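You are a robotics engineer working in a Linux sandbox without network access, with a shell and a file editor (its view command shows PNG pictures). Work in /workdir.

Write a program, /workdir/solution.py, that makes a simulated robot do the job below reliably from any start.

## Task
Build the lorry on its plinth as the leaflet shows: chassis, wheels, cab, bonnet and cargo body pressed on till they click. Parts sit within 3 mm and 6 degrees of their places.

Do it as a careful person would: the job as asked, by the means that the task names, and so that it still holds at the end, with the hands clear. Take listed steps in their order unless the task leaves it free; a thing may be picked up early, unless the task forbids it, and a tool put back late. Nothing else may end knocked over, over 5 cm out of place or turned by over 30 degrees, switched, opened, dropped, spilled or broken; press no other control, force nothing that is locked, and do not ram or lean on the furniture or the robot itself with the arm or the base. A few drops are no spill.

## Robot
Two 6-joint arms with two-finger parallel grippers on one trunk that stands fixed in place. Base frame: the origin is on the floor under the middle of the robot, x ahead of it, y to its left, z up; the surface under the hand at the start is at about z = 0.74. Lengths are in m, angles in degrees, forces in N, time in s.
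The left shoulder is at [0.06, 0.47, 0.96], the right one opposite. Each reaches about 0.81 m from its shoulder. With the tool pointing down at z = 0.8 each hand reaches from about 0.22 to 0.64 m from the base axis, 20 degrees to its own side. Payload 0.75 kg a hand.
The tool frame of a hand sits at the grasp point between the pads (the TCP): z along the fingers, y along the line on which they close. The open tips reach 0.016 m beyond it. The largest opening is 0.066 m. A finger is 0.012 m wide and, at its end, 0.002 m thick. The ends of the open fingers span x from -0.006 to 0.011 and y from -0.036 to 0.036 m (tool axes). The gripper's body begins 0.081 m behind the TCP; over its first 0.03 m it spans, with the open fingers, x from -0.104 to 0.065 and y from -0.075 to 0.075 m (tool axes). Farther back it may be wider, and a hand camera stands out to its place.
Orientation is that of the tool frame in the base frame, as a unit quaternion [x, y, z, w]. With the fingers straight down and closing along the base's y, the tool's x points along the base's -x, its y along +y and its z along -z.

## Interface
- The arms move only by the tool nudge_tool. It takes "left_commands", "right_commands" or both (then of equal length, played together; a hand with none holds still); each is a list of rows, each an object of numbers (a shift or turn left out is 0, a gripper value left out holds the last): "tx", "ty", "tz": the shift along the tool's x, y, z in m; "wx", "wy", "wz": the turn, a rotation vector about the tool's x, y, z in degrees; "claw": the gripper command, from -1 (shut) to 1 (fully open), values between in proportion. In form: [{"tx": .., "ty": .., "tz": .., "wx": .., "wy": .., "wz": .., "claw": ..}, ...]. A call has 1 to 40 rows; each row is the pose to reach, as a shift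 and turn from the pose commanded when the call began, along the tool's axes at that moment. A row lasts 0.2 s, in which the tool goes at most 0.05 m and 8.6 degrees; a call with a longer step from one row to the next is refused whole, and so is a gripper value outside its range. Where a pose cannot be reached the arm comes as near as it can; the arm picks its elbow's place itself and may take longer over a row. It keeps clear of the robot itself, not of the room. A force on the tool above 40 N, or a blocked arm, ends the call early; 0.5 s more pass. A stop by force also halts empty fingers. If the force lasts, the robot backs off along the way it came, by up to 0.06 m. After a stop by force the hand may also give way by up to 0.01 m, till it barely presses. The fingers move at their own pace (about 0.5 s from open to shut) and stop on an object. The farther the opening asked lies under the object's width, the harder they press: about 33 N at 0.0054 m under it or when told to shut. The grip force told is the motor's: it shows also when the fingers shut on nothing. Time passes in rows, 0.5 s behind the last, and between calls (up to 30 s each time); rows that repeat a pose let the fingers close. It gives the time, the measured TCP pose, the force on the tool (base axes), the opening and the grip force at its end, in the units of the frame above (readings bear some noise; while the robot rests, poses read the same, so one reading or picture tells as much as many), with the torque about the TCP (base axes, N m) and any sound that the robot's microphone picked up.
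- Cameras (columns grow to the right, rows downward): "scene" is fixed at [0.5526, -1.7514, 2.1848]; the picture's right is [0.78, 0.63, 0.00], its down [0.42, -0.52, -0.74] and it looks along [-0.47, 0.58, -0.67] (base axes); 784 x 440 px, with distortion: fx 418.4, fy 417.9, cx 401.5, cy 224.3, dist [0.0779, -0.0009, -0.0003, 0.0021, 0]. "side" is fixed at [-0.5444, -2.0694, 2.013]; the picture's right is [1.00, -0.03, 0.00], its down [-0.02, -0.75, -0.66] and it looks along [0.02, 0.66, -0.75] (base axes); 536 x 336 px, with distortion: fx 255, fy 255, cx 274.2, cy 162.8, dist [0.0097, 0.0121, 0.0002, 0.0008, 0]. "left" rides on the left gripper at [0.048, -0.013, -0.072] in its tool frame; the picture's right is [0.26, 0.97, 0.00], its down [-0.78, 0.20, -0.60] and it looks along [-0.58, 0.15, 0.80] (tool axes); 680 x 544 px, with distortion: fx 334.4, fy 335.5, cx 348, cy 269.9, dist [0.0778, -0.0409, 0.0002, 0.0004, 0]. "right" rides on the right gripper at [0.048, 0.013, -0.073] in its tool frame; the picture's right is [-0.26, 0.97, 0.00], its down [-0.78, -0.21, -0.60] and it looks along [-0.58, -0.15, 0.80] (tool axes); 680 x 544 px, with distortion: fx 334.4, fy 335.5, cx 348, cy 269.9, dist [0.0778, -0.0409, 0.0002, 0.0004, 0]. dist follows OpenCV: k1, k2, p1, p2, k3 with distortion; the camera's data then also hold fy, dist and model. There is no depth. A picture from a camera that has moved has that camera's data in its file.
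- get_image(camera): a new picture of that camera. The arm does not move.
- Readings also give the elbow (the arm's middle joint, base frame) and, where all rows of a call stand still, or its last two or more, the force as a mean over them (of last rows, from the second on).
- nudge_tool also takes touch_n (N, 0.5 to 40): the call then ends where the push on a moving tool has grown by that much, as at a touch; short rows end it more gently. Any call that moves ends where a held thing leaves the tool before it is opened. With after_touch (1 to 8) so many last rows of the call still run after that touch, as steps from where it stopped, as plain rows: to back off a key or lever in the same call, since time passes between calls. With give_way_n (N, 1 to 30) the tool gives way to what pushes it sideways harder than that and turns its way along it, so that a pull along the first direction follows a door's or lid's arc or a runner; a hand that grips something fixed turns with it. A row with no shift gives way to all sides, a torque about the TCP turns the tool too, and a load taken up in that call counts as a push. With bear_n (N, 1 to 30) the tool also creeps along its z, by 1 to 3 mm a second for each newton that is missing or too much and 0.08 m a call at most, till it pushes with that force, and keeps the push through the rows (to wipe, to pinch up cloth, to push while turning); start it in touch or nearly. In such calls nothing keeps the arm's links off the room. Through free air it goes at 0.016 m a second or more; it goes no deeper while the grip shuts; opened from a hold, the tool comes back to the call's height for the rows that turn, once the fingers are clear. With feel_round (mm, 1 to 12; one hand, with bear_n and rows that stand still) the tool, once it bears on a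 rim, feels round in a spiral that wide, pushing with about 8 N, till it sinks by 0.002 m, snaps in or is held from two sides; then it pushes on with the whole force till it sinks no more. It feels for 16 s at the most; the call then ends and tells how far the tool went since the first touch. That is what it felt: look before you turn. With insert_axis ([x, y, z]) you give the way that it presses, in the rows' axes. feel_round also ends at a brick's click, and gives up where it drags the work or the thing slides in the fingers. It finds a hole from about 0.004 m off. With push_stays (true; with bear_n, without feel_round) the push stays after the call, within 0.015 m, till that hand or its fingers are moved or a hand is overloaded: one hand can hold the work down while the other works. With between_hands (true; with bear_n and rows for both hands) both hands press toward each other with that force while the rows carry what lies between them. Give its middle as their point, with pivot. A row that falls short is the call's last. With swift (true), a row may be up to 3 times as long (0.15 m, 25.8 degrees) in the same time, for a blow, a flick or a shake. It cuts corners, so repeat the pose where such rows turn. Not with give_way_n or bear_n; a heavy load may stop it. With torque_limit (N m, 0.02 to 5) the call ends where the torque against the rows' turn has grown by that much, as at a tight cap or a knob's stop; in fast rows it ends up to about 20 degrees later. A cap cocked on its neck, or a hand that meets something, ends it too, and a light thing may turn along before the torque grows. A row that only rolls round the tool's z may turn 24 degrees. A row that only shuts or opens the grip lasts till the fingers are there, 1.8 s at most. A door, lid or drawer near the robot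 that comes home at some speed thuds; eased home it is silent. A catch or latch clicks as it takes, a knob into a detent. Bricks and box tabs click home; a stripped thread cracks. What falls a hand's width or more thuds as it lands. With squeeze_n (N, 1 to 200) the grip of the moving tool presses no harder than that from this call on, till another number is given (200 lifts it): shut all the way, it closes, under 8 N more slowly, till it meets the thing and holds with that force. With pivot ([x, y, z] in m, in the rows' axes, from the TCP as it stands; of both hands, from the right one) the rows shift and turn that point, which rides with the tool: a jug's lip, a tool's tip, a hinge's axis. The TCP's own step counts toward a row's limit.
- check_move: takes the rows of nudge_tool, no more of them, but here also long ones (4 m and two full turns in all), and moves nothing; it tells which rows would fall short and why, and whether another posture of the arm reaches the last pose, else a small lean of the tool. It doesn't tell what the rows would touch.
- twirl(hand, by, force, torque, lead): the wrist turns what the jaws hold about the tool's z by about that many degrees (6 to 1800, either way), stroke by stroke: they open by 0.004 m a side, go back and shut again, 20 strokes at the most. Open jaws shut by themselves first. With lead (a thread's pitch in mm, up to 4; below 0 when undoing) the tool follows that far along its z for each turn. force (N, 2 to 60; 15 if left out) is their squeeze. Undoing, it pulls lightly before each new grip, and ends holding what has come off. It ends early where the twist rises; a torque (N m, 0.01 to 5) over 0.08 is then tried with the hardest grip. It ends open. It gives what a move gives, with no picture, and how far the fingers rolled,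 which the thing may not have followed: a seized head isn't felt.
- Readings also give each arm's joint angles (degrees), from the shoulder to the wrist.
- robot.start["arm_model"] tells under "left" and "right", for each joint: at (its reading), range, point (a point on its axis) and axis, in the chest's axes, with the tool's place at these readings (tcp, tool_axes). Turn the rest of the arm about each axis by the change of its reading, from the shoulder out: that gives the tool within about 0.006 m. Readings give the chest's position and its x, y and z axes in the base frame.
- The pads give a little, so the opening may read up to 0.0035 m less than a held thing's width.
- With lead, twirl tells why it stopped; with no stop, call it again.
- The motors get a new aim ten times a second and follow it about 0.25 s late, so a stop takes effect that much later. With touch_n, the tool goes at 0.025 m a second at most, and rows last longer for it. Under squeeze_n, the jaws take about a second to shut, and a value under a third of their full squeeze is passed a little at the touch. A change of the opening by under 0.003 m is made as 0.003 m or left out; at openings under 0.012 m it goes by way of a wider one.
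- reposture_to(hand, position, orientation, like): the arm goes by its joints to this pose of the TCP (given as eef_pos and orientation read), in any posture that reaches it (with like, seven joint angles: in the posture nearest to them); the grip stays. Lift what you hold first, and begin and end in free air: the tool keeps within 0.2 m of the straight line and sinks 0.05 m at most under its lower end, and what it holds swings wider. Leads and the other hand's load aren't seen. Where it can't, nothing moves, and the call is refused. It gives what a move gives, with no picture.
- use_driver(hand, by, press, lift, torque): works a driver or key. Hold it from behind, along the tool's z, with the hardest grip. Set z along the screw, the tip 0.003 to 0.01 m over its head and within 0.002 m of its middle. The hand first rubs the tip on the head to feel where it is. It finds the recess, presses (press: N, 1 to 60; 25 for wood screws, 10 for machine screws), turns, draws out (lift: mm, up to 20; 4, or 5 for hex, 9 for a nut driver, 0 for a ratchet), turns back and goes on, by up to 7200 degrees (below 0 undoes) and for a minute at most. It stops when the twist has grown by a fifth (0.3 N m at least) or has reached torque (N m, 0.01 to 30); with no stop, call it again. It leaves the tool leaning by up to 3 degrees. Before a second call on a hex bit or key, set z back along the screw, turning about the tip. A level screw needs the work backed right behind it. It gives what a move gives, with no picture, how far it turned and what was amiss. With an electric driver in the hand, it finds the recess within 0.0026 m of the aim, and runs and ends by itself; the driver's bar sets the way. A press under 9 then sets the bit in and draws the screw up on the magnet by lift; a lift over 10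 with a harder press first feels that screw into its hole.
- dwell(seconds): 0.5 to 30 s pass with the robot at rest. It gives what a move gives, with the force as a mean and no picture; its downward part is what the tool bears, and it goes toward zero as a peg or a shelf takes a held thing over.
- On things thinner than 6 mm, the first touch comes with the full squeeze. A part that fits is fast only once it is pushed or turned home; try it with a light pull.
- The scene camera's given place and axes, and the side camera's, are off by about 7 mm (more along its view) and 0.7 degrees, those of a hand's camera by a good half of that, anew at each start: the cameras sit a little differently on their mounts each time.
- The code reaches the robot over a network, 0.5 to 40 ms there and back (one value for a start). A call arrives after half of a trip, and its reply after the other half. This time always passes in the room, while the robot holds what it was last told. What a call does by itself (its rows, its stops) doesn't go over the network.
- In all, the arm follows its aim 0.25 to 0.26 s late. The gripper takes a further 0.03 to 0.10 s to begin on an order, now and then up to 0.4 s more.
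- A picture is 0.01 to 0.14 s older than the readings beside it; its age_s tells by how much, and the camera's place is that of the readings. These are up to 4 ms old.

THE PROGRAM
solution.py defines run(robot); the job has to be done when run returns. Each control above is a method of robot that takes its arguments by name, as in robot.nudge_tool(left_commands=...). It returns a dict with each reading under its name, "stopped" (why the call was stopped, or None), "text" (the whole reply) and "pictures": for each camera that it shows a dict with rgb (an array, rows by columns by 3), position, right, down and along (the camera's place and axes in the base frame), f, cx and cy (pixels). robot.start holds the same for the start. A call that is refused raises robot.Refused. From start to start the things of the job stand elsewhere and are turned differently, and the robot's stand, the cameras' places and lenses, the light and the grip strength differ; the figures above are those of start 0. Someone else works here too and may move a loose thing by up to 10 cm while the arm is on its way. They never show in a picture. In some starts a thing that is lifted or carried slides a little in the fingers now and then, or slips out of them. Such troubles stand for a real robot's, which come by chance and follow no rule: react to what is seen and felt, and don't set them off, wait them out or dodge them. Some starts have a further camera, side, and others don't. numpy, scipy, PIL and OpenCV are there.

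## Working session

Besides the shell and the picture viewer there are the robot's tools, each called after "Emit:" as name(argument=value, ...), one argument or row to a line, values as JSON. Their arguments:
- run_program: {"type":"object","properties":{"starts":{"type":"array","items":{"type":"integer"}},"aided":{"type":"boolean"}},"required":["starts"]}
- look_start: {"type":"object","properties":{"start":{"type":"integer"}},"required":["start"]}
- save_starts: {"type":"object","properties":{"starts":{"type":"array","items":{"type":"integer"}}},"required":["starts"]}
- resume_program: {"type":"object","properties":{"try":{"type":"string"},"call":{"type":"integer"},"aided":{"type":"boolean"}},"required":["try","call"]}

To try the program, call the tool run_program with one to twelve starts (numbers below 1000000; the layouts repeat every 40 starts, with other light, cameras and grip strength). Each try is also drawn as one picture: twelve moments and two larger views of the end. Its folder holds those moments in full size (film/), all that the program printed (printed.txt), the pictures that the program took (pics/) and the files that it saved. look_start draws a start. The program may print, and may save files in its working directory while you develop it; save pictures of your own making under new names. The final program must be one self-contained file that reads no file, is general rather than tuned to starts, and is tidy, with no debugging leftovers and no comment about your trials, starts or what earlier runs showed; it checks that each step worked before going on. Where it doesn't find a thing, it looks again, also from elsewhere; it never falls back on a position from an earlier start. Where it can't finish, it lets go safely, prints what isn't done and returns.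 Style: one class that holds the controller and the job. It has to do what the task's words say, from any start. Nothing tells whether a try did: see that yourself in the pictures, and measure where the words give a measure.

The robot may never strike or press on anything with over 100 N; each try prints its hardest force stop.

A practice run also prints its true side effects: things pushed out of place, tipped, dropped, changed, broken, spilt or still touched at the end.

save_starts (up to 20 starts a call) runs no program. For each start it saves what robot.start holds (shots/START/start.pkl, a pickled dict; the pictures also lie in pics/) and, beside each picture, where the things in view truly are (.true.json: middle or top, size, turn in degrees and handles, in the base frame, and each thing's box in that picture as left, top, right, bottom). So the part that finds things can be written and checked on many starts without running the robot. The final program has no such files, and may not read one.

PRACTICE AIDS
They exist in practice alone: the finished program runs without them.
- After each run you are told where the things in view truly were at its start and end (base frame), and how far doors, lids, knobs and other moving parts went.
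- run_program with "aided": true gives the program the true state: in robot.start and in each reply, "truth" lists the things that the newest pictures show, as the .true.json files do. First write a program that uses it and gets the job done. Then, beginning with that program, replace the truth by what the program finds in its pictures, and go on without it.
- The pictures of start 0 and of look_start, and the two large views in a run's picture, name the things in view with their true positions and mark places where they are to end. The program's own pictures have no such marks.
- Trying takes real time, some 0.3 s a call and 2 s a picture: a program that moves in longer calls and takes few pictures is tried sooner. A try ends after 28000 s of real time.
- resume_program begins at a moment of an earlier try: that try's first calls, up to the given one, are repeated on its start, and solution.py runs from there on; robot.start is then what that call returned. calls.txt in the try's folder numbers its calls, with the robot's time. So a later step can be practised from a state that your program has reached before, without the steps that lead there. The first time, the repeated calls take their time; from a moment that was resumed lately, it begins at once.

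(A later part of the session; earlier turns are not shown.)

```bash
cd /workdir; cat src/i_job.py
```

```text
    # ------------------------------------------------------------ pressing and sliding

    def touch(self, arm, T, normal):
        """Brings the shut fingertips to just before a surface, where T would touch it."""
        self.open_to(arm, 0)
        self.travel(arm, self.joints(arm, pose(normal * 0.006 + Z * LIFT) @ T))
        before = self.where(self.plinth)
        self.observe([arm], WIDE_FIT)
        T = self.where(self.plinth) @ inverse(before) @ T
        self.settle(arm, pose(normal * 0.005) @ T, 0.001)
        self.observe([arm])
        self.settle(arm, pose(normal * 0.001) @ T, 0.001)

    def withdraw(self, arm, normal):
        self.relax(arm)
        self.follow(arm, self.line(arm, pose(normal * 0.005) @ self.tool(arm)), 0.3, learn=False)
        self.follow(arm, self.line(arm, pose(Z * LIFT) @ self.tool(arm)), 0.4)

    def poke(self, arms, points, normal, forces):
        """Presses with the fingertips on the handiest of some (point, cost) pairs; returns the arm, still pressing."""
        options = [(cost + extra, T, arm) for arm in arms for point, extra in points
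                   for cost, T in [self.fingertip_pose(arm, point, normal)]]
        cost, T, arm = min(options, key=lambda option: option[0])
        if not np.isfinite(cost):
            raise RuntimeError('no way to press')
        if len(arms) > 1:
            self.park(self.other(arm))
        self.park(arm) if arm.adrift else None
        self.touch(arm, T, normal)
        self.push(arm, -normal, TIP_CORNERS.mean(0), forces)
        return arm

    def brace(self, arm, index):
        """Holds the plinth down opposite a wheel, so that pressing the wheel on does not slide it."""
        wheel = STEPS[index][1][0] / 1000
        points = [(apply(self.plinth.T, (x, -0.058 * np.sign(STEPS[index][1][1]), 0.0117)), 12 * abs(x - wheel))
                  for x in (-0.055, -0.025, 0.005, 0.04)]
        self.poke([arm], points, Z, BRACE_FORCES)

    def riders(self, slab):
        """A slab with all that stands on it."""
        loose = [part for part in self.parts if part.found and part.parent is None]
        return [slab] + [part for part in self.parts if self.rides(part, slab)] + [
            part for part in loose if (np.abs(apply(inverse(slab.T), self.middle(part))[:2]) < slab.form.high[:2]).all()]

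    def slides_freely(self, slab, goal):
        rim = slab.form.points[(slab.form.solid == 0) & (slab.form.points[:, 2] < 0.001) & (slab.form.lottery < 0.2)]
        way = np.array([slab.T @ step(gap(slab.T, goal) * share) for share in np.linspace(0, 1, 6)])
        gaps = clearance([self.platform] + self.items(self.riders(slab)), way, rim + Z * 0.005, 0.0, 0.008)
        return gaps.min() > gaps[0] - 0.003

    def shove(self, slab, goal):
        """Slides the plinth or a mat to a pose, held by its edges between the fingertips of both hands."""
        for arm in self.arms:
            self.park(arm)
        riders, start, half = self.riders(slab), slab.T, slab.form.highs[0]
        normals = [start[:3, 1] * arm.side for arm in self.arms]
        options = [[self.fingertip_pose(arm, apply(start, (x, half[1] * arm.side, half[2] * 0.58)), normal, riders,
                                        goal @ inverse(start)) for arm, normal in zip(self.arms, normals)] + [(x * x / half[1], None)]
                   for x in (0.03, 0, -0.03, -0.06, -0.1, -0.14)]
        holds = min(options, key=lambda option: sum(cost for cost, _ in option))
        if not np.isfinite(sum(cost for cost, _ in holds)):
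            raise RuntimeError('no way to take hold of the ' + slab.kind)
        holds = [inverse(start) @ T for _, T in holds[:2]]
        for arm, hold, normal in zip(self.arms, holds, normals):
            self.touch(arm, slab.T @ hold, normal)
        start, motion = slab.T, gap(slab.T, goal)
        drag = unit(goal[:3, 3] - start[:3, 3]) * half[2] * 450
        way = start @ np.array([step(motion * share) for share in np.linspace(0, 1, int(np.linalg.norm(motion[:3]) / 0.005) + 4)])
        for poses, squeeze, pull in ((way[:1], 0.4, 0), (way[:1], 1, 0), (way[1:], 1, 1), (way[-1:], 0, 0)):
            self.drive([(arm, self.track(arm, self.joints(arm, poses @ hold), 9, drag * pull - normal * SQUEEZE * squeeze)[0])
                        for arm, hold, normal in zip(self.arms, holds, normals)])
        for body in riders:
            if body.parent is None:
                body.T = goal @ inverse(start) @ body.T
                self.doubt(body, (8, 8, 0.1 if body is slab else 1), (0.02, 0.02, 3))
        for arm, normal in zip(self.arms, normals):
            self.withdraw(arm, normal)
        for arm in self.arms:
            self.park(arm)
        self.find_slab(slab, riders)

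    def find_slab(self, slab, riders=()):
        """Finds the plinth or a mat again after it has moved, and takes the loose things on it along."""
        arm = self.left if slab.T[1, 3] > 0 else self.right
        arm = self.other(arm) if self.other(arm).held else arm
        start, loose = slab.T, [body for body in riders[1:] if body.parent is None]
        for body in loose:
            body.hidden = True
        slab.sure = False
        for along, turned in SPOT_VIEWS:
            if not self.face(arm, slab.T[:3, 3], sights_along(np.array(along) * [1, arm.side, 1], 0.36), turned):
                continue
            if slab.sure:
                self.observe([arm], WIDE_FIT)
                break
            self.doubt(slab, (15, 15, 0.1), (0.02, 0.02, 5))
            views = self.observe([arm], WIDEST_FIT)
            if slab.score < GOOD_FIT:
                slab.T = self.match_slab(views[0], slab, PAINTS[slab.form.paints[0]], start[:3, 3], 0.12)
                self.doubt(slab, (15, 15, 0.1), (0.02, 0.02, 5))
                self.observe([arm], WIDEST_FIT, [slab])
            slab.sure = slab.score > GOOD_FIT - 0.05
        for body in loose:
            body.T, body.hidden = slab.T @ inverse(start) @ body.T, False
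            self.doubt(body, (2, 2, 1), (1, 1, 3))
        self.park(arm)

    # ------------------------------------------------------------ handling parts

    def carrier(self, index):
        return self.parts[CARRIERS[index]] if index else self.plinth

    def place(self, index):
        """Where a part belongs, reckoned from the body that carries it."""
        nominal = [pose(np.array(place) / 1000, turn(X, angle)) for _, place, angle, _ in STEPS] + [np.eye(4)]
        return self.where(self.carrier(index)) @ inverse(nominal[CARRIERS[index]]) @ nominal[index]

    def misfit(self, index):
        """How far a part is from its place: sideways, in height and in degrees."""
        body = self.parts[index]
        place, middle = self.place(index), pose(centre(body.form))
        errors = np.array([gap(place @ twin @ middle, self.where(body) @ middle) for twin in body.form.grasps.twins])
        errors[:, 5] *= body.kind not in ROUND
        error = errors[np.linalg.norm(errors[:, 3:], axis=1).argmin()]
        return np.linalg.norm(error[:2]), error[2], np.degrees(np.linalg.norm(error[3:]))

    def widest(self, arm, body, T, width, play):
        """The widest opening, up to some play, with which the fingers clear all but a part on their way to T."""
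        q = self.joints(arm, T @ pose(np.outer([0, 0.012, 0.025, HOVER], -Z)))
        for share in (1, 0.7, 0.5, 0.35, 0.2):
            opening = opening_for(width, play * share)
            if self.room(arm, q, opening, self.obstacles([body] * (share < 0.6))).min() > 0.002 * share:
                break
        return opening

    def pick(self, body, grasp, lift):
        arm, body.T = grasp.arm, body.T @ grasp.start

        def target(back):
            return self.where(body) @ grasp.tool @ pose(-Z * back)

        self.open_to(arm, self.widest(arm, body, target(0), grasp.width, 0.012))
        self.travel(arm, self.joints(arm, target(HOVER)))
        self.doubt(body, (3, 3, 1), (2, 2, 4))
        for back, schedule in ((0.02, WIDE_FIT), (0, FINE_FIT), (0, FINE_FIT)):
            expected = self.middle(body)
            self.observe([arm], schedule)
            if body.score < 0.3 or np.linalg.norm(self.middle(body) - expected) > 0.012:
                body.found = body.sure = False
                raise RuntimeError('the ' + body.kind + ' is not where it was')
            self.settle(arm, target(back), 0.0015)
        self.open_to(arm, 0)
        if abs(arm.width - grasp.width + 0.0012) > min(0.004, 0.55 * grasp.width):
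            body.sure = False
            self.open_to(arm, opening_for(grasp.width, 0.004))
            raise RuntimeError('the fingers missed the ' + body.kind)
        self.attach(body, arm)
        arm.grip = grasp.width
        body.T = inverse(grasp.tool @ inverse(step(gap(inverse(body.T), grasp.tool) * [1, 0, 1, 0, 1, 0])))
        self.follow(arm, self.line(arm, pose(lift) @ self.tool(arm)), 0.4)

    def holding(self, arm):
        return arm.width > max(arm.grip - 0.006, 0.3 * arm.grip)

    def inspect(self, eyes, share=1.0):
        """Looks how the part sits in the first of some hands after it may have slipped, and where the plinth is."""
        arm, body = eyes[0], eyes[0].held
        if not self.holding(arm):
            raise RuntimeError('the ' + body.kind + ' has slipped out')
        self.shake(body, *SLIP * share / 4)
        self.shake(self.plinth, *SLIDE * share / 10)
        self.fade(arm, 10 * share)
        self.observe(eyes, WIDE_FIT, [body, self.plinth])

    def check_grip(self, arm, poses):
        """Makes sure that the hand can take these poses."""
        q = self.joints(arm, np.array(poses))
        if joint_room(q).min() < -3 or self.room(arm, q, arm.width, self.obstacles([arm.held])).min() < -0.0025:
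            raise RuntimeError('the ' + arm.held.kind + ' sits badly in the fingers')

    def let_go(self, eyes, parent):
        arm, body = eyes[0], eyes[0].held
        opening = self.widest(arm, body, self.tool(arm), arm.grip, 0.006)
        self.attach(body, parent)
        self.open_to(arm, opening)
        self.follow(arm, self.line(arm, self.tool(arm) @ pose(-Z * HOVER)), 0.4)
        self.doubt(body, 1.5, 2)
        self.observe(eyes, FINE_FIT, [body])

    def set_down(self, arm, stop):
        body = arm.held

        def target(level):
            return pose(Z * level) @ stop @ inverse(body.T)

        self.travel(arm, self.joints(arm, target(0.015)))
        self.inspect([arm])
        self.check_grip(arm, [target(0)])
        self.settle(arm, target(0.004), 0.0015)
        self.creep(arm, target(0), apply(body.T, centre(body.form)), -Z, 0)
        self.let_go([arm], None)
        body.sure = body.score > 0.4

    def set_aside(self, arm):
        """Puts the held part on the table, as nearly on one of its sides as the present grasp allows."""
        body, form = arm.held, arm.held.form
        turns = self.pokes @ body.T[:3, :3]
        ups = np.array([R[2] @ twin[:3, :3] for R, _ in form.rests for twin in form.grasps.twins])
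        heights = -(turns[:, 2] @ (np.vstack(form.corners) - centre(form)).T).min(1)
        stops = np.array([pose(spot + np.outer(heights, Z), turns) @ pose(-centre(form)) for spot in self.free_spots(body)])
        costs = self.awkwardness(arm, stops @ inverse(body.T), Z * LIFT) - 60 * (turns[:, 2] @ ups.T).max(1) - turns[:, 2, 2]
        stops = stops.reshape(-1, 4, 4)[np.argsort(costs.ravel())[:min(np.isfinite(costs).sum(), 400)]]
        gaps = [self.room(arm, self.joints(arm, stops @ inverse(body.T) @ pose(-Z * back)), opening_for(arm.grip, 0.002),
                          self.obstacles([body])) for back in (0, 0.02, HOVER)]
        clear = np.flatnonzero(np.min(gaps, 0) > 0.001)
        if not len(clear):
            raise RuntimeError('no place to put the ' + body.kind)
        self.set_down(arm, stops[clear[0]])

    # ------------------------------------------------------------ the job

    def lower(self, index, arm, twin):
        """Takes the held part down onto its pegs or into its slot; returns the arms that watch it."""
        body, depth = arm.held, STEPS[index][3] / 1000
        slack = 0.0 if index not in CLICKS else 0.003 if body.kind == 'wheel' else 0.002

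        def target(level):
            return self.place(index) @ pose(Z * level) @ twin @ inverse(body.T)

        def height():
            return apply(inverse(self.place(index)), self.where(body)[:3, 3])[2]

        self.travel(arm, self.joints(arm, target(depth + 0.015)))
        self.inspect([arm])
        eyes = self.watch(arm, self.carrier(index), target(0))
        self.inspect(eyes, 0.5)
        if self.plinth.score < 0.35:
            self.plinth.sure = False
            raise RuntimeError('the plinth is not where it was')
        for enough in (slack + 0.003, slack + 0.004, depth - 0.003):
            self.check_grip(arm, [target(level) for level in (0, depth / 2, depth)])
            self.settle(arm, target(depth + 0.004), 0.001)
            self.observe(eyes)
            self.note('before', gap(self.place(index) @ twin, self.where(body)))
            self.settle(arm, target(depth + 0.004), 0.0015)
            catches = 0
            while catches < 2:
                level = 0.01 if height() > 0.03 and not catches else slack
                self.creep(arm, target(level), body.T[:3, 3], -self.place(index)[:3, 2], 0.002 * catches)
                self.inspect(eyes, 0.5)
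                self.note('crept', gap(self.place(index) @ twin, self.where(body)))
                catches += height() > level + 0.0015 or level == slack
                if height() < (slack + 0.0015 if catches < 2 else enough):
                    return eyes
            way = self.place(index)[:3, 2] * (depth + 0.007 - height())
            self.follow(arm, self.line(arm, pose(way) @ self.tool(arm)), 0.2, learn=False)
            self.inspect(eyes)
        raise RuntimeError('the ' + body.kind + ' does not go down')

    def press_home(self, index, eyes=()):
        """Presses a part on till it clicks: in the grip of the first of some hands, or else with a fingertip."""
        body, up, clicks = self.parts[index], self.place(index)[:3, 2], self.clicks
        arms, helper = self.arms, None
        if body.kind == 'wheel':
            arms = eyes[:1] or [self.left if up[1] > 0 else self.right]
            eyes, helper = eyes[:1], self.other(arms[0])
            self.brace(helper, index)
        if eyes:
            self.push(eyes[0], -up, body.T[:3, 3], CLICK_FORCES[:-2])
            self.relax(eyes[0], -up * 4)
            self.inspect(eyes)
            self.let_go(eyes, self.carrier(index))
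        if self.clicks <= clicks and self.seated(index, 0.004):
            point = apply(self.where(body), np.array(CLICKS[index]) / 1000)
            arm = self.poke(arms, [(point, 0)], up, CLICK_FORCES)
            self.withdraw(arm, up)
            self.shake(body, 1, 1)
            self.shake(self.plinth, *SLIDE / 5)
            self.observe([arm], WIDE_FIT, [self.plinth])
        body.clicked = self.clicks > clicks
        if helper:
            self.withdraw(helper, Z)
            self.park(helper)

    def insert(self, index, grasp):
        arm, body = grasp.arm, self.parts[index]
        eyes = self.lower(index, arm, grasp.end)
        if index in CLICKS and np.linalg.norm(apply(inverse(body.T), PINCH_POINT)[:2]) < 0.012:
            self.press_home(index, eyes)
        else:
            self.let_go(eyes, self.carrier(index))

    def seated(self, index, slack=0.0):
        aside, height, angle = self.misfit(index)
        return self.parts[index].score > 0.3 and aside < 0.0022 and abs(height) < 0.002 + slack and angle < 4.5

    def confirm(self, index):
        """Checks a part that was let go at its place, from more sides if it looks wrong, and gets its click."""
        body = self.parts[index]
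        slack = 0.004 * (index in CLICKS)
        if not body.clicked and not self.seated(index, slack):
            self.doubt(body, 3, 5)
            self.look_round(self.middle(body), 0.2)
        if slack and not body.clicked and self.seated(index, slack):
            self.press_home(index)
        self.note(f'result {np.round(np.array(self.misfit(index)) * [1e3, 1e3, 1], 1)} score {body.score:.2f} click {body.clicked}')
        if not body.clicked and not self.seated(index, -slack / 4):
            body.found = body.sure = body.score > 0.35
            raise RuntimeError('the ' + body.kind + ' is not seated')
        body.T, body.fitted = inverse(self.where(body.parent)) @ self.place(index), True
        self.doubt(body, 0.4, (0.6, 0.6, 1))

    def end_ratings(self, index):
        goal = self.place(index)
        return self.both_ratings(self.parts[index], goal, goal[:3, 2] * (STEPS[index][3] / 1000 + 0.015), DROP_PLAY)

    def better_station(self, index, starts, ends):
        """Where to slide the plinth if a part's place is awkward to reach; None if it had best stay."""
        body, here = self.parts[index], self.plinth.T

        def cost(ratings):
            alone = min((rating.costs + body.form.grasps.costs).min() for rating in ratings)
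            return alone if alone < AWKWARD else min(self.best_grasp(body, starts, ratings).cost - 2, alone + 2)

        best = cost(ends) - 1, None
        if best[0] < AWKWARD - 1:
            return None
        x = max(self.table[1][0, 3] - (0.14 if self.parts[8].fitted else 0.08), 0.35)
        for aside, yaw in [(aside, yaw) for aside in (0, -0.02, 0.02) for yaw in (0, -8, 8)]:
            station = pose((x, (self.mats[0].T[1, 3] + self.mats[1].T[1, 3]) / 2 + aside, TABLE), turn(Z, yaw))
            if self.slides_freely(self.plinth, station):
                self.plinth.T = station
                option = cost(self.end_ratings(index)) + 20 * abs(aside) + 0.04 * abs(yaw), station
                self.plinth.T, best = here, option if option[0] < best[0] else best
        return best[1]

    def draw_mat(self, parts):
        """Draws the right mat nearer if one of these parts lies on it out of reach."""
        mat = self.mats[1]

        def reach(body, shift):
            grasps = body.form.grasps
            tools = pose(shift) @ body.T @ grasps.twins @ grasps.tools[:, None]
            return min((self.awkwardness(arm, tools, Z * LIFT).min(1) + grasps.costs).min() for arm in self.arms)

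        parts = [body for body in self.riders(mat)[1:] if any(body is part for part in parts)]
        for shift in np.outer([0, 0.04, 0.06, 0.08], -X):
            parts = [body for body in parts if reach(body, shift) > AWKWARD - 1]
            if not parts:
                break
        goal = pose(shift) @ mat.T
        if shift.any() and goal[0, 3] > mat.home[0, 3] - 0.1 and self.slides_freely(mat, goal):
            self.shove(mat, goal)

    def fit(self, index):
        """One go at a step: it ends with the part fitted, or lying better for the next go."""
        body = self.parts[index]
        if not self.plinth.sure:
            self.find_slab(self.plinth)
        if not body.sure:
            self.locate(body)
        lift = Z * LIFT
        if self.misfit(index)[0] < 0.008:
            lift = self.place(index)[:3, 2] * (STEPS[index][3] / 1000 + 0.015)
        starts, ends = self.both_ratings(body, self.where(body), lift, PICK_PLAY), self.end_ratings(index)
        station = self.better_station(index, starts, ends)
        if station is not None:
            self.note('station', gap(self.plinth.T, station))
            return self.shove(self.plinth, station)
        grasp = self.plan(body, starts, ends)
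        self.note(f'plan {grasp.arm.name} {grasp.cost:.1f} regrasp {grasp.stop is not None}', gap(np.eye(4), grasp.tool))
        if not np.isfinite(grasp.cost):
            body.sure = False
            self.draw_mat([body])
            raise RuntimeError('no way to grasp the ' + body.kind)
        for arm in self.arms:
            if arm is not grasp.arm or arm.adrift:
                self.park(arm)
        alike = np.linalg.norm(body.form.grasps.tools - grasp.tool, axis=(1, 2)) < 0.45
        body.shunned, body.clicked = body.shunned + 0.7 * alike, False
        self.pick(body, grasp, lift)
        if grasp.stop is not None:
            return self.set_down(grasp.arm, grasp.stop @ grasp.end)
        self.insert(index, grasp)
        self.confirm(index)

    def recover(self):
        """After a setback: frees the hands, puts down what they hold and takes them out of the way."""
        for arm in self.arms:
            if arm.held and not self.holding(arm):
                arm.held.found = arm.held.sure = False
                self.attach(arm.held, None)
            if np.abs(arm.q - PARK).max() > 4:
                self.relax(arm)
                self.back_off(arm)
        for arm in sorted(self.arms, key=lambda arm: bool(arm.held)):
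            self.park(arm)
            if arm.held:
                self.set_aside(arm)
                self.park(arm)

    def persist(self, action, done, goes):
        """Repeats an action, recovering from its setbacks, until it is done or the goes are used up."""
        trouble = None
        for _ in range(goes):
            if done():
                break
            try:
                if trouble:
                    self.recover()
                trouble = None
                action()
            except (RuntimeError, ValueError, self.robot.Refused) as setback:
                trouble = setback
                self.setback(setback)
        return done()

    def at_home(self, slab):
        error = gap(slab.home, slab.T)
        return np.linalg.norm(error[:3]) < 0.025 and abs(error[5]) < np.radians(12)

    def build(self):
        self.find_parts(self.survey())
        slabs = [self.plinth, self.mats[1]]
        for slab in slabs:
            slab.home = slab.T
        self.draw_mat(self.parts)
        for index, body in enumerate(self.parts):
            self.tag = f'{index} {body.kind}'
            if not self.persist(lambda: self.fit(index), lambda: body.fitted, 6):
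                print('Not done: step', index, body.kind)
                break
        self.tag = 'end'
        for slab in slabs:
            self.persist(lambda: self.shove(slab, slab.home), lambda: self.at_home(slab), 3)
        for arm in self.arms:
            self.park(arm)
```

```bash
cd /workdir; cat src/d_arm.py src/h_plan.py
```

```text
# ---------------------------------------------------------------- the arm (side 1 is the left one; degrees)

TABLE = 0.74
UPPER_ARM, FOREARM, HAND, CRANK = 0.30594, 0.3, 0.1997, 11.31
JOINT_LOW, JOINT_HIGH = np.array([-100, -95, 22, -140, 9, -170]), np.array([120, 68, 165, 140, 122, 170])
JOINT_ZERO = np.array([0, 0.09, -0.11, 0, 0.04, -0.06])
FULL_OPENING = 0.066
PINCH_POINT = np.array([0.0036, 0, 0.012])
TIP_CORNERS = np.array([[x, y, 0.0157] for x in (-0.0014, 0.0086) for y in (-0.002, 0.002)])
# How far each joint gives under load, in degrees per N m.
COMPLIANCE = np.array([0.39, 0.145, 0.18, 0.8, 0.32, 4.5])
# For creeping: how far each joint's aim can lead it before it slips, and how readily it is used.
STICTION, NIMBLENESS = np.array([0.2, 1.1, 0.25, 0.22, 0.35, 0.25]), np.array([0.5, 1, 0.3, 1, 1, 1])


def about(axis, degrees):
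    """Turns about a unit axis by any array of angles."""
    K, angles = np.cross(np.eye(3), axis), np.radians(degrees)[..., None, None]
    return np.eye(3) + np.sin(angles) * K + (1 - np.cos(angles)) * (K @ K)


def forward(side, q):
    """The tool pose for one or many sets of joint angles, with each joint's axis and a point on it."""
    q = np.asarray(q, float)
    waist = about(Z, -side * q[..., 0])
    fore = waist @ about(Y, q[..., 1] + q[..., 2])
    rolled = fore @ about(Z, -side * q[..., 3])
    tool = np.tile(np.eye(4), q.shape[:-1] + (1, 1))
    tool[..., :3, :3] = rolled @ about(Y, q[..., 4]) @ about(Z, -side * q[..., 5])
    shoulder = np.zeros(q.shape[:-1] + (3,)) + [0.06, 0.47 * side, 0.96]
    elbow = shoulder + (waist @ about(Y, q[..., 1] + CRANK))[..., 2] * UPPER_ARM
    wrist = elbow + fore[..., 2] * FOREARM
    tool[..., :3, 3] = wrist + tool[..., :3, 2] * HAND
    axes = [-side * waist[..., 2], waist[..., 1], waist[..., 1], -side * fore[..., 2], rolled[..., 1], -side * tool[..., :3, 2]]
    return Record(tool=tool, axes=np.stack(axes, -2), points=np.stack([shoulder, shoulder, elbow, wrist, wrist, wrist], -2))


def joints_for(side, T):
    """Joint angles for one or many tool poses; out of reach, the elbow comes out straight."""
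    wrist = T[..., :3, 3] - T[..., :3, 2] * HAND - [0.06, 0.47 * side, 0.96]
    cosine = ((wrist ** 2).sum(-1) - UPPER_ARM ** 2 - FOREARM ** 2) / (2 * UPPER_ARM * FOREARM)
    bend = np.arccos(np.clip(cosine, -1, 1))
    waist = np.degrees(np.arctan2(wrist[..., 1], wrist[..., 0]))
    lift = np.degrees(np.arctan2(np.hypot(wrist[..., 0], wrist[..., 1]), wrist[..., 2])
                      - np.arctan2(FOREARM * np.sin(bend), UPPER_ARM + FOREARM * np.cos(bend)))
    M = np.swapaxes(about(Z, waist) @ about(Y, lift + np.degrees(bend)), -1, -2) @ T[..., :3, :3]
    roll, pitch, spin = np.degrees([np.arctan2(M[..., 1, 2], M[..., 0, 2]), np.arccos(np.clip(M[..., 2, 2], -1, 1)),
                                    np.arctan2(M[..., 2, 1], -M[..., 2, 0])])
    return np.stack([-side * waist, lift - CRANK, np.degrees(bend) + CRANK, -side * roll, pitch, -side * spin], -1)


def point_rates(side, q, point):
    """How far a point in the tool's axes moves, and how far the tool turns, for a degree of each joint."""
    chain = forward(side, q)
    return np.radians(np.c_[np.cross(chain.axes, apply(chain.tool, point) - chain.points), chain.axes].T)


def fused(side, T, angles):
    """The joint angles that best fit a rounded tool pose and rounded joint readings."""
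    q = joints_for(side, T)
    rates = point_rates(side, q, np.zeros(3)) * np.repeat([1000, 50], 3)[:, None]
    return q + np.linalg.solve(rates.T @ rates + np.eye(6), np.clip(angles - q, -0.3, 0.3))


def joint_room(q):
    return np.minimum(q - JOINT_LOW, JOINT_HIGH - q).min(-1)


def gravity_load(side, q):
    """The weight of the arm as a torque on each joint, per unit of the tool's reach."""
    chain = forward(side, q)
    masses = np.stack([chain.points[..., 2, :], chain.points[..., 3, :], chain.tool[..., :3, 3]], -2)
    carried = np.array([[0, 0, 0], [1.5, 1.2, 0.6], [0, 1.2, 0.6], [0, 0, 3], [0, 0, 3], [0, 0, 0]])
    levers = carried @ masses - carried.sum(1)[:, None] * chain.points
    return (np.cross(levers, -Z) * chain.axes).sum(-1)


def give(side, q, force, point):
    """How far the joints give when a point in the tool's axes pushes with a force."""
    chain = forward(side, q)
    levers = (chain.tool @ np.r_[point, 1])[..., None, :3] - chain.points
    return (np.cross(levers, force) * chain.axes).sum(-1) * COMPLIANCE


def downward_turns():
    """Tool orientations of all spins that lean by up to 50 degrees from straight down."""
    leans = [turn(Z, heading) @ turn(Y, 180 - lean) for lean in range(0, 51, 10) for heading in range(0, 360, 20 if lean else 360)]
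    return (np.array(leans)[:, None] @ about(Z, np.arange(0, 360, 22.5))).reshape(-1, 3, 3)


def opening_for(width, play):
    return float(np.clip(width + 2 * play, 0.013, FULL_OPENING))


def camera_mount(side):
    u, _, v = np.linalg.svd(np.array([[0.257 * side, 0.9665, 0], [-0.775, 0.206 * side, -0.597], [-0.577, 0.153 * side, 0.802]]).T)
    return pose((0.0477, -0.0125 * side, -0.0725), u @ v)


def finger_solids():
    """One finger, with y counted outward from its tip's inner face."""
    cuts = [((-1.4, 8.6), (-0.1, 1.9), 15.7), ((-19.1, 17.9), (5, 23.3), -32), ((-26, 24.5), (6.5, 26), -41),
            ((-27, 27.5), (7, 26.5), -48), ((-24, 23), (7.5, 26.5), -55), ((-24, 23), (7.5, 26.5), -78)]
    rings = [box(x, y, (z, z), 'finger')[0] for x, y, z in cuts]
    return [(a, b, 'finger') for a, b in zip(rings, rings[1:])]


def hand_solids():
    """Rail, motor, housing, camera and wrist."""
    return [box((-27, 25), span(78), (-101, -77), 'finger'), box((-40, 20), span(22), (-135, -101), 'finger'),
            box((-112, -40), span(23), (-138, -95), 'finger'), box((36, 68), span(26), (-93, -77), 'finger'),
            box((50, 68), span(26), (-77, -62), 'finger'), box(span(38), span(38), (-215, -135), 'finger')]


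def skin(solids, spacing):
    """Points all over the faces of four-sided solids, in metres."""
    points = []
    for a, b, _ in solids:
        sizes = [max(np.linalg.norm(r[j] - r[0]) for r in (a, b)) for j in (1, 3)] + [np.linalg.norm(b[0] - a[0])]
        grid = np.stack(np.meshgrid(*[np.linspace(0, 1, int(size / spacing) + 2) for size in sizes]), -1).reshape(-1, 3)
        u, v, w = grid[(grid % 1 == 0).any(1)].T[..., None]
        low, high = (r[0] + u * (r[1] - r[0]) + v * (r[3] - r[0]) for r in (a, b))
        points.append(low + w * (high - low))
    points = np.vstack(points) / 1000
    return points[cKDTree(points).indices]


def clearance(items, poses, points, radii, limit):
    """For balls that take each of many poses, the least gap to the (shape, pose) items, up to limit."""
    least, count = np.full(len(poses), limit), -(-len(points) // 40)
    picks = np.resize(np.arange(len(points)), (count, min(40, len(points))))
    points, radii = points[picks], np.broadcast_to(radii, len(points))[picks]
    middles = (points.min(1) + points.max(1)) / 2
    reaches = (np.linalg.norm(points - middles[:, None], axis=2) + radii).max(1)[:, None] + limit
    for form, T in items:
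        relative = inverse(T) @ poses
        local = middles @ np.swapaxes(relative[:, :3, :3], 1, 2) + relative[:, None, :3, 3]
        k, group = np.nonzero(((local + reaches > form.low) & (local - reaches < form.high)).all(2) & (least[:, None] > -0.01))
        if not len(k):
            continue
        local = (points[group] @ np.swapaxes(relative[k, :3, :3], 1, 2) + relative[k, None, :3, 3]).reshape(-1, 3)
        k, radius = np.repeat(k, picks.shape[1]), radii[group].ravel()
        near = ((local > form.low - limit - radii.max()) & (local < form.high + limit + radii.max())).all(1)
        k, radius, local = k[near], radius[near], local[near]
        for planes, low, high in zip(form.planes, form.lows, form.highs) if len(k) else ():
            near = ((local > low - limit - radius.max()) & (local < high + limit + radius.max())).all(1)
            np.minimum.at(least, k[near], (local[near] @ planes[:, :3].T - planes[:, 3]).max(1) - radius[near])
    return least


def sights_along(along, distance):
    """Ways to look at a point, each a direction, a distance and a cost, that come near the one that is wanted."""
    along = unit(along)
    leaning = [turn(axis, lean) @ along for axis in (X, Y, X + Y, X - Y) for lean in (-30, -15, 15, 30)]
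    return [(direction, distance * scale, (1 - direction @ along) * 2500 + abs(scale - 1) * 300)
            for direction in leaning + [along] for scale in (1, 0.8, 1.25, 1.6)]

    # ------------------------------------------------------------ choosing grasps

    def grasps(self, kind):
        """All tool poses, in a part's axes, that pinch it and touch it nowhere else."""
        form, rows = self.forms[kind], []
        for point, axis, width, cost in PINCHES[kind]:
            turns = about(axis, np.arange(0, 360, 7.5)) @ np.array([np.cross(axis, -Z), axis, -Z]).T
            turns = np.concatenate([turns, turns @ turn(Z, 180)])
            tools, width = pose(np.array(point) / 1000 - turns @ PINCH_POINT, turns), width / 1000
            for opening, back in ((width + 0.002, 0), (width + 0.009, 0), (width + 0.009, 0.012), (width + 0.009, 0.025)):
                points, radii = self.hand_balls(min(opening, FULL_OPENING))
                tools = tools[clearance([(form, np.eye(4))], tools, points - Z * back, radii / 2, 0.001) > 0]
            rows += [(T, width, cost) for T in tools]
        tools, widths, costs = map(np.array, zip(*rows))
        spins = np.arange(0, 360, 15 if kind in ROUND else 180 if kind in REVERSIBLE else 360)
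        return Record(tools=tools, widths=widths, costs=costs, twins=pose(rotation=about(Z, spins)))

    def awkwardness(self, arm, tools, lift):
        """A cost for each of many grasping poses, from the joints' limits, the tool's slant and the table."""
        costs = np.full(tools.shape[:-2], np.inf)
        wrist = tools[..., :3, 3] - tools[..., :3, 2] * HAND - [0.06, 0.47 * arm.side, 0.96]
        above = (tools[..., 2, 2] < 0.2) & (np.linalg.norm(wrist, axis=-1) < UPPER_ARM + FOREARM)
        above[above] = tools[above][:, 2, 3] + (tools[above][:, 2, :3] @ self.hand_corners.T).min(-1) > TABLE
        tools = tools[above]
        q = joints_for(arm.side, np.stack([tools, pose(lift) @ tools, tools @ pose(-Z * HOVER)])) - np.degrees(arm.calibration[:6])
        margins = np.minimum(q - JOINT_LOW, JOINT_HIGH - q).min(0)
        strain = (np.exp(-np.maximum(margins, 0) / [8, 8, 18, 15, 10, 10]) * [1, 1, 2, 1, 1.5, 1]).sum(-1)
        costs[above] = np.where(margins.min(-1) > 0, strain + 2 * (1 + tools[:, 2, 2]), np.inf)
        return costs

    def ratings(self, arm, body, T, lift, play):
        """For each grasp of a part posed at T: its cost, and the like-looking turn of the part that it needs."""
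        grasps, items = body.form.grasps, self.obstacles([body])
        tools = T @ grasps.twins @ grasps.tools[:, None]
        costs, checked = self.awkwardness(arm, tools, lift), np.zeros(tools.shape[:2], bool)
        rows = np.arange(len(costs))
        for _ in range(6):
            twin = costs.argmin(1)
            due = np.isfinite(costs[rows, twin]) & ~checked[rows, twin]
            for width in set(grasps.widths[due]):
                k = np.flatnonzero(due & (grasps.widths == width))
                at = tools[k, twin[k]]
                way = np.stack([at, pose(lift / 3) @ at] + [at @ pose(-Z * back) for back in (0.015, 0.03, HOVER)], 1)
                gaps = self.room(arm, self.joints(arm, way.reshape(-1, 4, 4)), opening_for(width, play), items, 0.006)
                gaps = gaps.reshape(len(k), -1).min(1)
                costs[k, twin[k]] += np.where(gaps > 0, 3 * (1 - gaps / 0.006) ** 2, np.inf)
                checked[k, twin[k]] = True
        costs[~checked] = np.inf
        return Record(costs=costs.min(1), twins=grasps.twins[costs.argmin(1)])

    def best_grasp(self, body, starts, ends):
        """The cheapest grasp of either arm, given both arms' ratings at the start and at the end."""
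        grasps = body.form.grasps
        totals = np.array([start.costs + end.costs + grasps.costs + body.shunned for start, end in zip(starts, ends)])
        a, k = np.unravel_index(totals.argmin(), totals.shape)
        return Record(cost=totals[a, k], arm=self.arms[a], tool=grasps.tools[k], width=grasps.widths[k],
                      start=starts[a].twins[k], end=ends[a].twins[k], stop=None)

    def both_ratings(self, body, T, lift, play):
        return [self.ratings(arm, body, T, lift, play) for arm in self.arms]

    def free_spots(self, body):
        """A few level places, well within an arm's reach, with room to set a part down."""
        grid, radius = pixel_grid((0.28, -0.56), (0.6, 0.6), 0.02), body.form.size / 2
        levels = np.array([self.ground(grid + way * radius * 0.8) for way in unit(pixel_grid((-1, -1), (2, 2), 1))])
        points = np.c_[grid, levels[0] + 0.017]
        others = [(other.form, self.where(other)) for other in self.parts if other.found and other is not body]
        stands = [(self.forms[arm.name + ' stands'], mat.T) for arm, mat in zip(self.arms, self.mats)]
        gaps = clearance(others + stands, pose(points), np.zeros((1, 3)), radius, 0.05)
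        inside = np.abs(grid[:, 0] - self.table[1][0, 3]) < 0.17 - radius
        good = (np.ptp(levels, axis=0) == 0) & (levels[0] < TABLE + 0.01) & (gaps > 0.004) & inside
        spots = []
        for arm in self.arms:
            worth = np.where(good, gaps - 0.25 * np.abs(np.hypot(grid[:, 0] - 0.06, grid[:, 1] - 0.47 * arm.side) - 0.4), -np.inf)
            worth[grid[:, 1] * arm.side < 0] = -np.inf
            while np.isfinite(worth.max()) and len(spots) < 4 + 4 * (arm is self.right):
                spots.append(points[worth.argmax()] - Z * 0.017)
                worth[np.linalg.norm(grid - spots[-1][:2], axis=1) < 0.06] = -np.inf
        return spots

    def stops(self, body):
        """Poses in which a part can be set down on the table."""
        form, poses = body.form, []
        for R, height in form.rests:
            turns = about(Z, np.arange(0, 360, 360 if body.kind in ROUND and abs(R[2, 2]) > 0.9 else 15)) @ R
            poses += [T for spot in self.free_spots(body) for T in pose(spot + Z * height, turns) @ pose(-centre(form))]
        if not poses:
            raise RuntimeError('no room on the table')
        return np.array(poses)

    def plan(self, body, starts, ends):
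        """The grasp that takes a part to its goal or, where there is none, to a better way of lying on the table."""
        grasps, best = body.form.grasps, self.best_grasp(body, starts, ends)
        if best.cost < REGRASP_COST:
            return best
        stops, tools = self.stops(body), grasps.twins[::1 + 2 * (body.kind in ROUND)] @ grasps.tools[:, None]
        at = [np.array([self.awkwardness(arm, stop @ tools, Z * LIFT).min(1) for stop in stops]) + grasps.costs
              for arm in self.arms]
        first, second = (np.min([(a + rating.costs).min(1) for a, rating in zip(at, both)], 0) for both in (starts, ends))
        detour = 40 - 10 * stops[:, 2, 2]
        totals = first + np.minimum(second, detour)
        for k in np.argsort(totals)[:10]:
            if totals[k] + REGRASP_COST / 2 >= best.cost:
                break
            drops, picks = (self.both_ratings(body, stops[k], Z * LIFT, play) for play in (DROP_PLAY, PICK_PLAY))
            option = self.best_grasp(body, starts, drops)
            option.cost += min(self.best_grasp(body, picks, ends).cost, detour[k]) + REGRASP_COST / 2
            if option.cost < best.cost:
                best, best.stop = option, stops[k]
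        return best

    def fingertip_pose(self, arm, point, normal, carried=(), shift=np.eye(4)):
        """The cost and the pose of the best way to put the shut fingertips to a surface that then moves by a shift."""
        corners = TIP_CORNERS @ np.swapaxes(self.pokes, 1, 2)
        weights = np.exp(((corners @ normal).min(1, keepdims=True) - corners @ normal) / 0.0005)
        tools = pose(point - np.einsum('nk,nki->ni', weights, corners) / weights.sum(1)[:, None], self.pokes)
        costs = np.maximum(*[self.awkwardness(arm, T @ tools, Z * LIFT) for T in (np.eye(4), shift)])
        costs += 1.5 * (1 + tools[:, :3, 2] @ normal)
        order = np.argsort(costs)[:min(np.isfinite(costs).sum(), 300)]
        if not len(order):
            return np.inf, None
        tools, costs = tools[order], costs[order]
        checks = [(pose(normal * 0.004), self.obstacles(), 0.004), (np.eye(4), self.limbs(self.other(arm)), 0.04),
                  (pose(normal * 0.006 + Z * 0.015), self.obstacles(), 0.006),
                  (pose(normal * 0.006 + Z * LIFT), self.obstacles(), 0.006)]
        if carried:
            checks += [(step(gap(np.eye(4), shift) * share), self.obstacles(carried), 0.003) for share in (0.3, 0.6, 1)]
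        for T, items, limit in checks:
            gaps = self.room(arm, self.joints(arm, T @ tools), 0.0, items, limit)
            costs += np.where(gaps > 0.3 * limit, 3 * (1 - gaps / limit) ** 2, np.inf)
        return costs.min(), tools[costs.argmin()]
```

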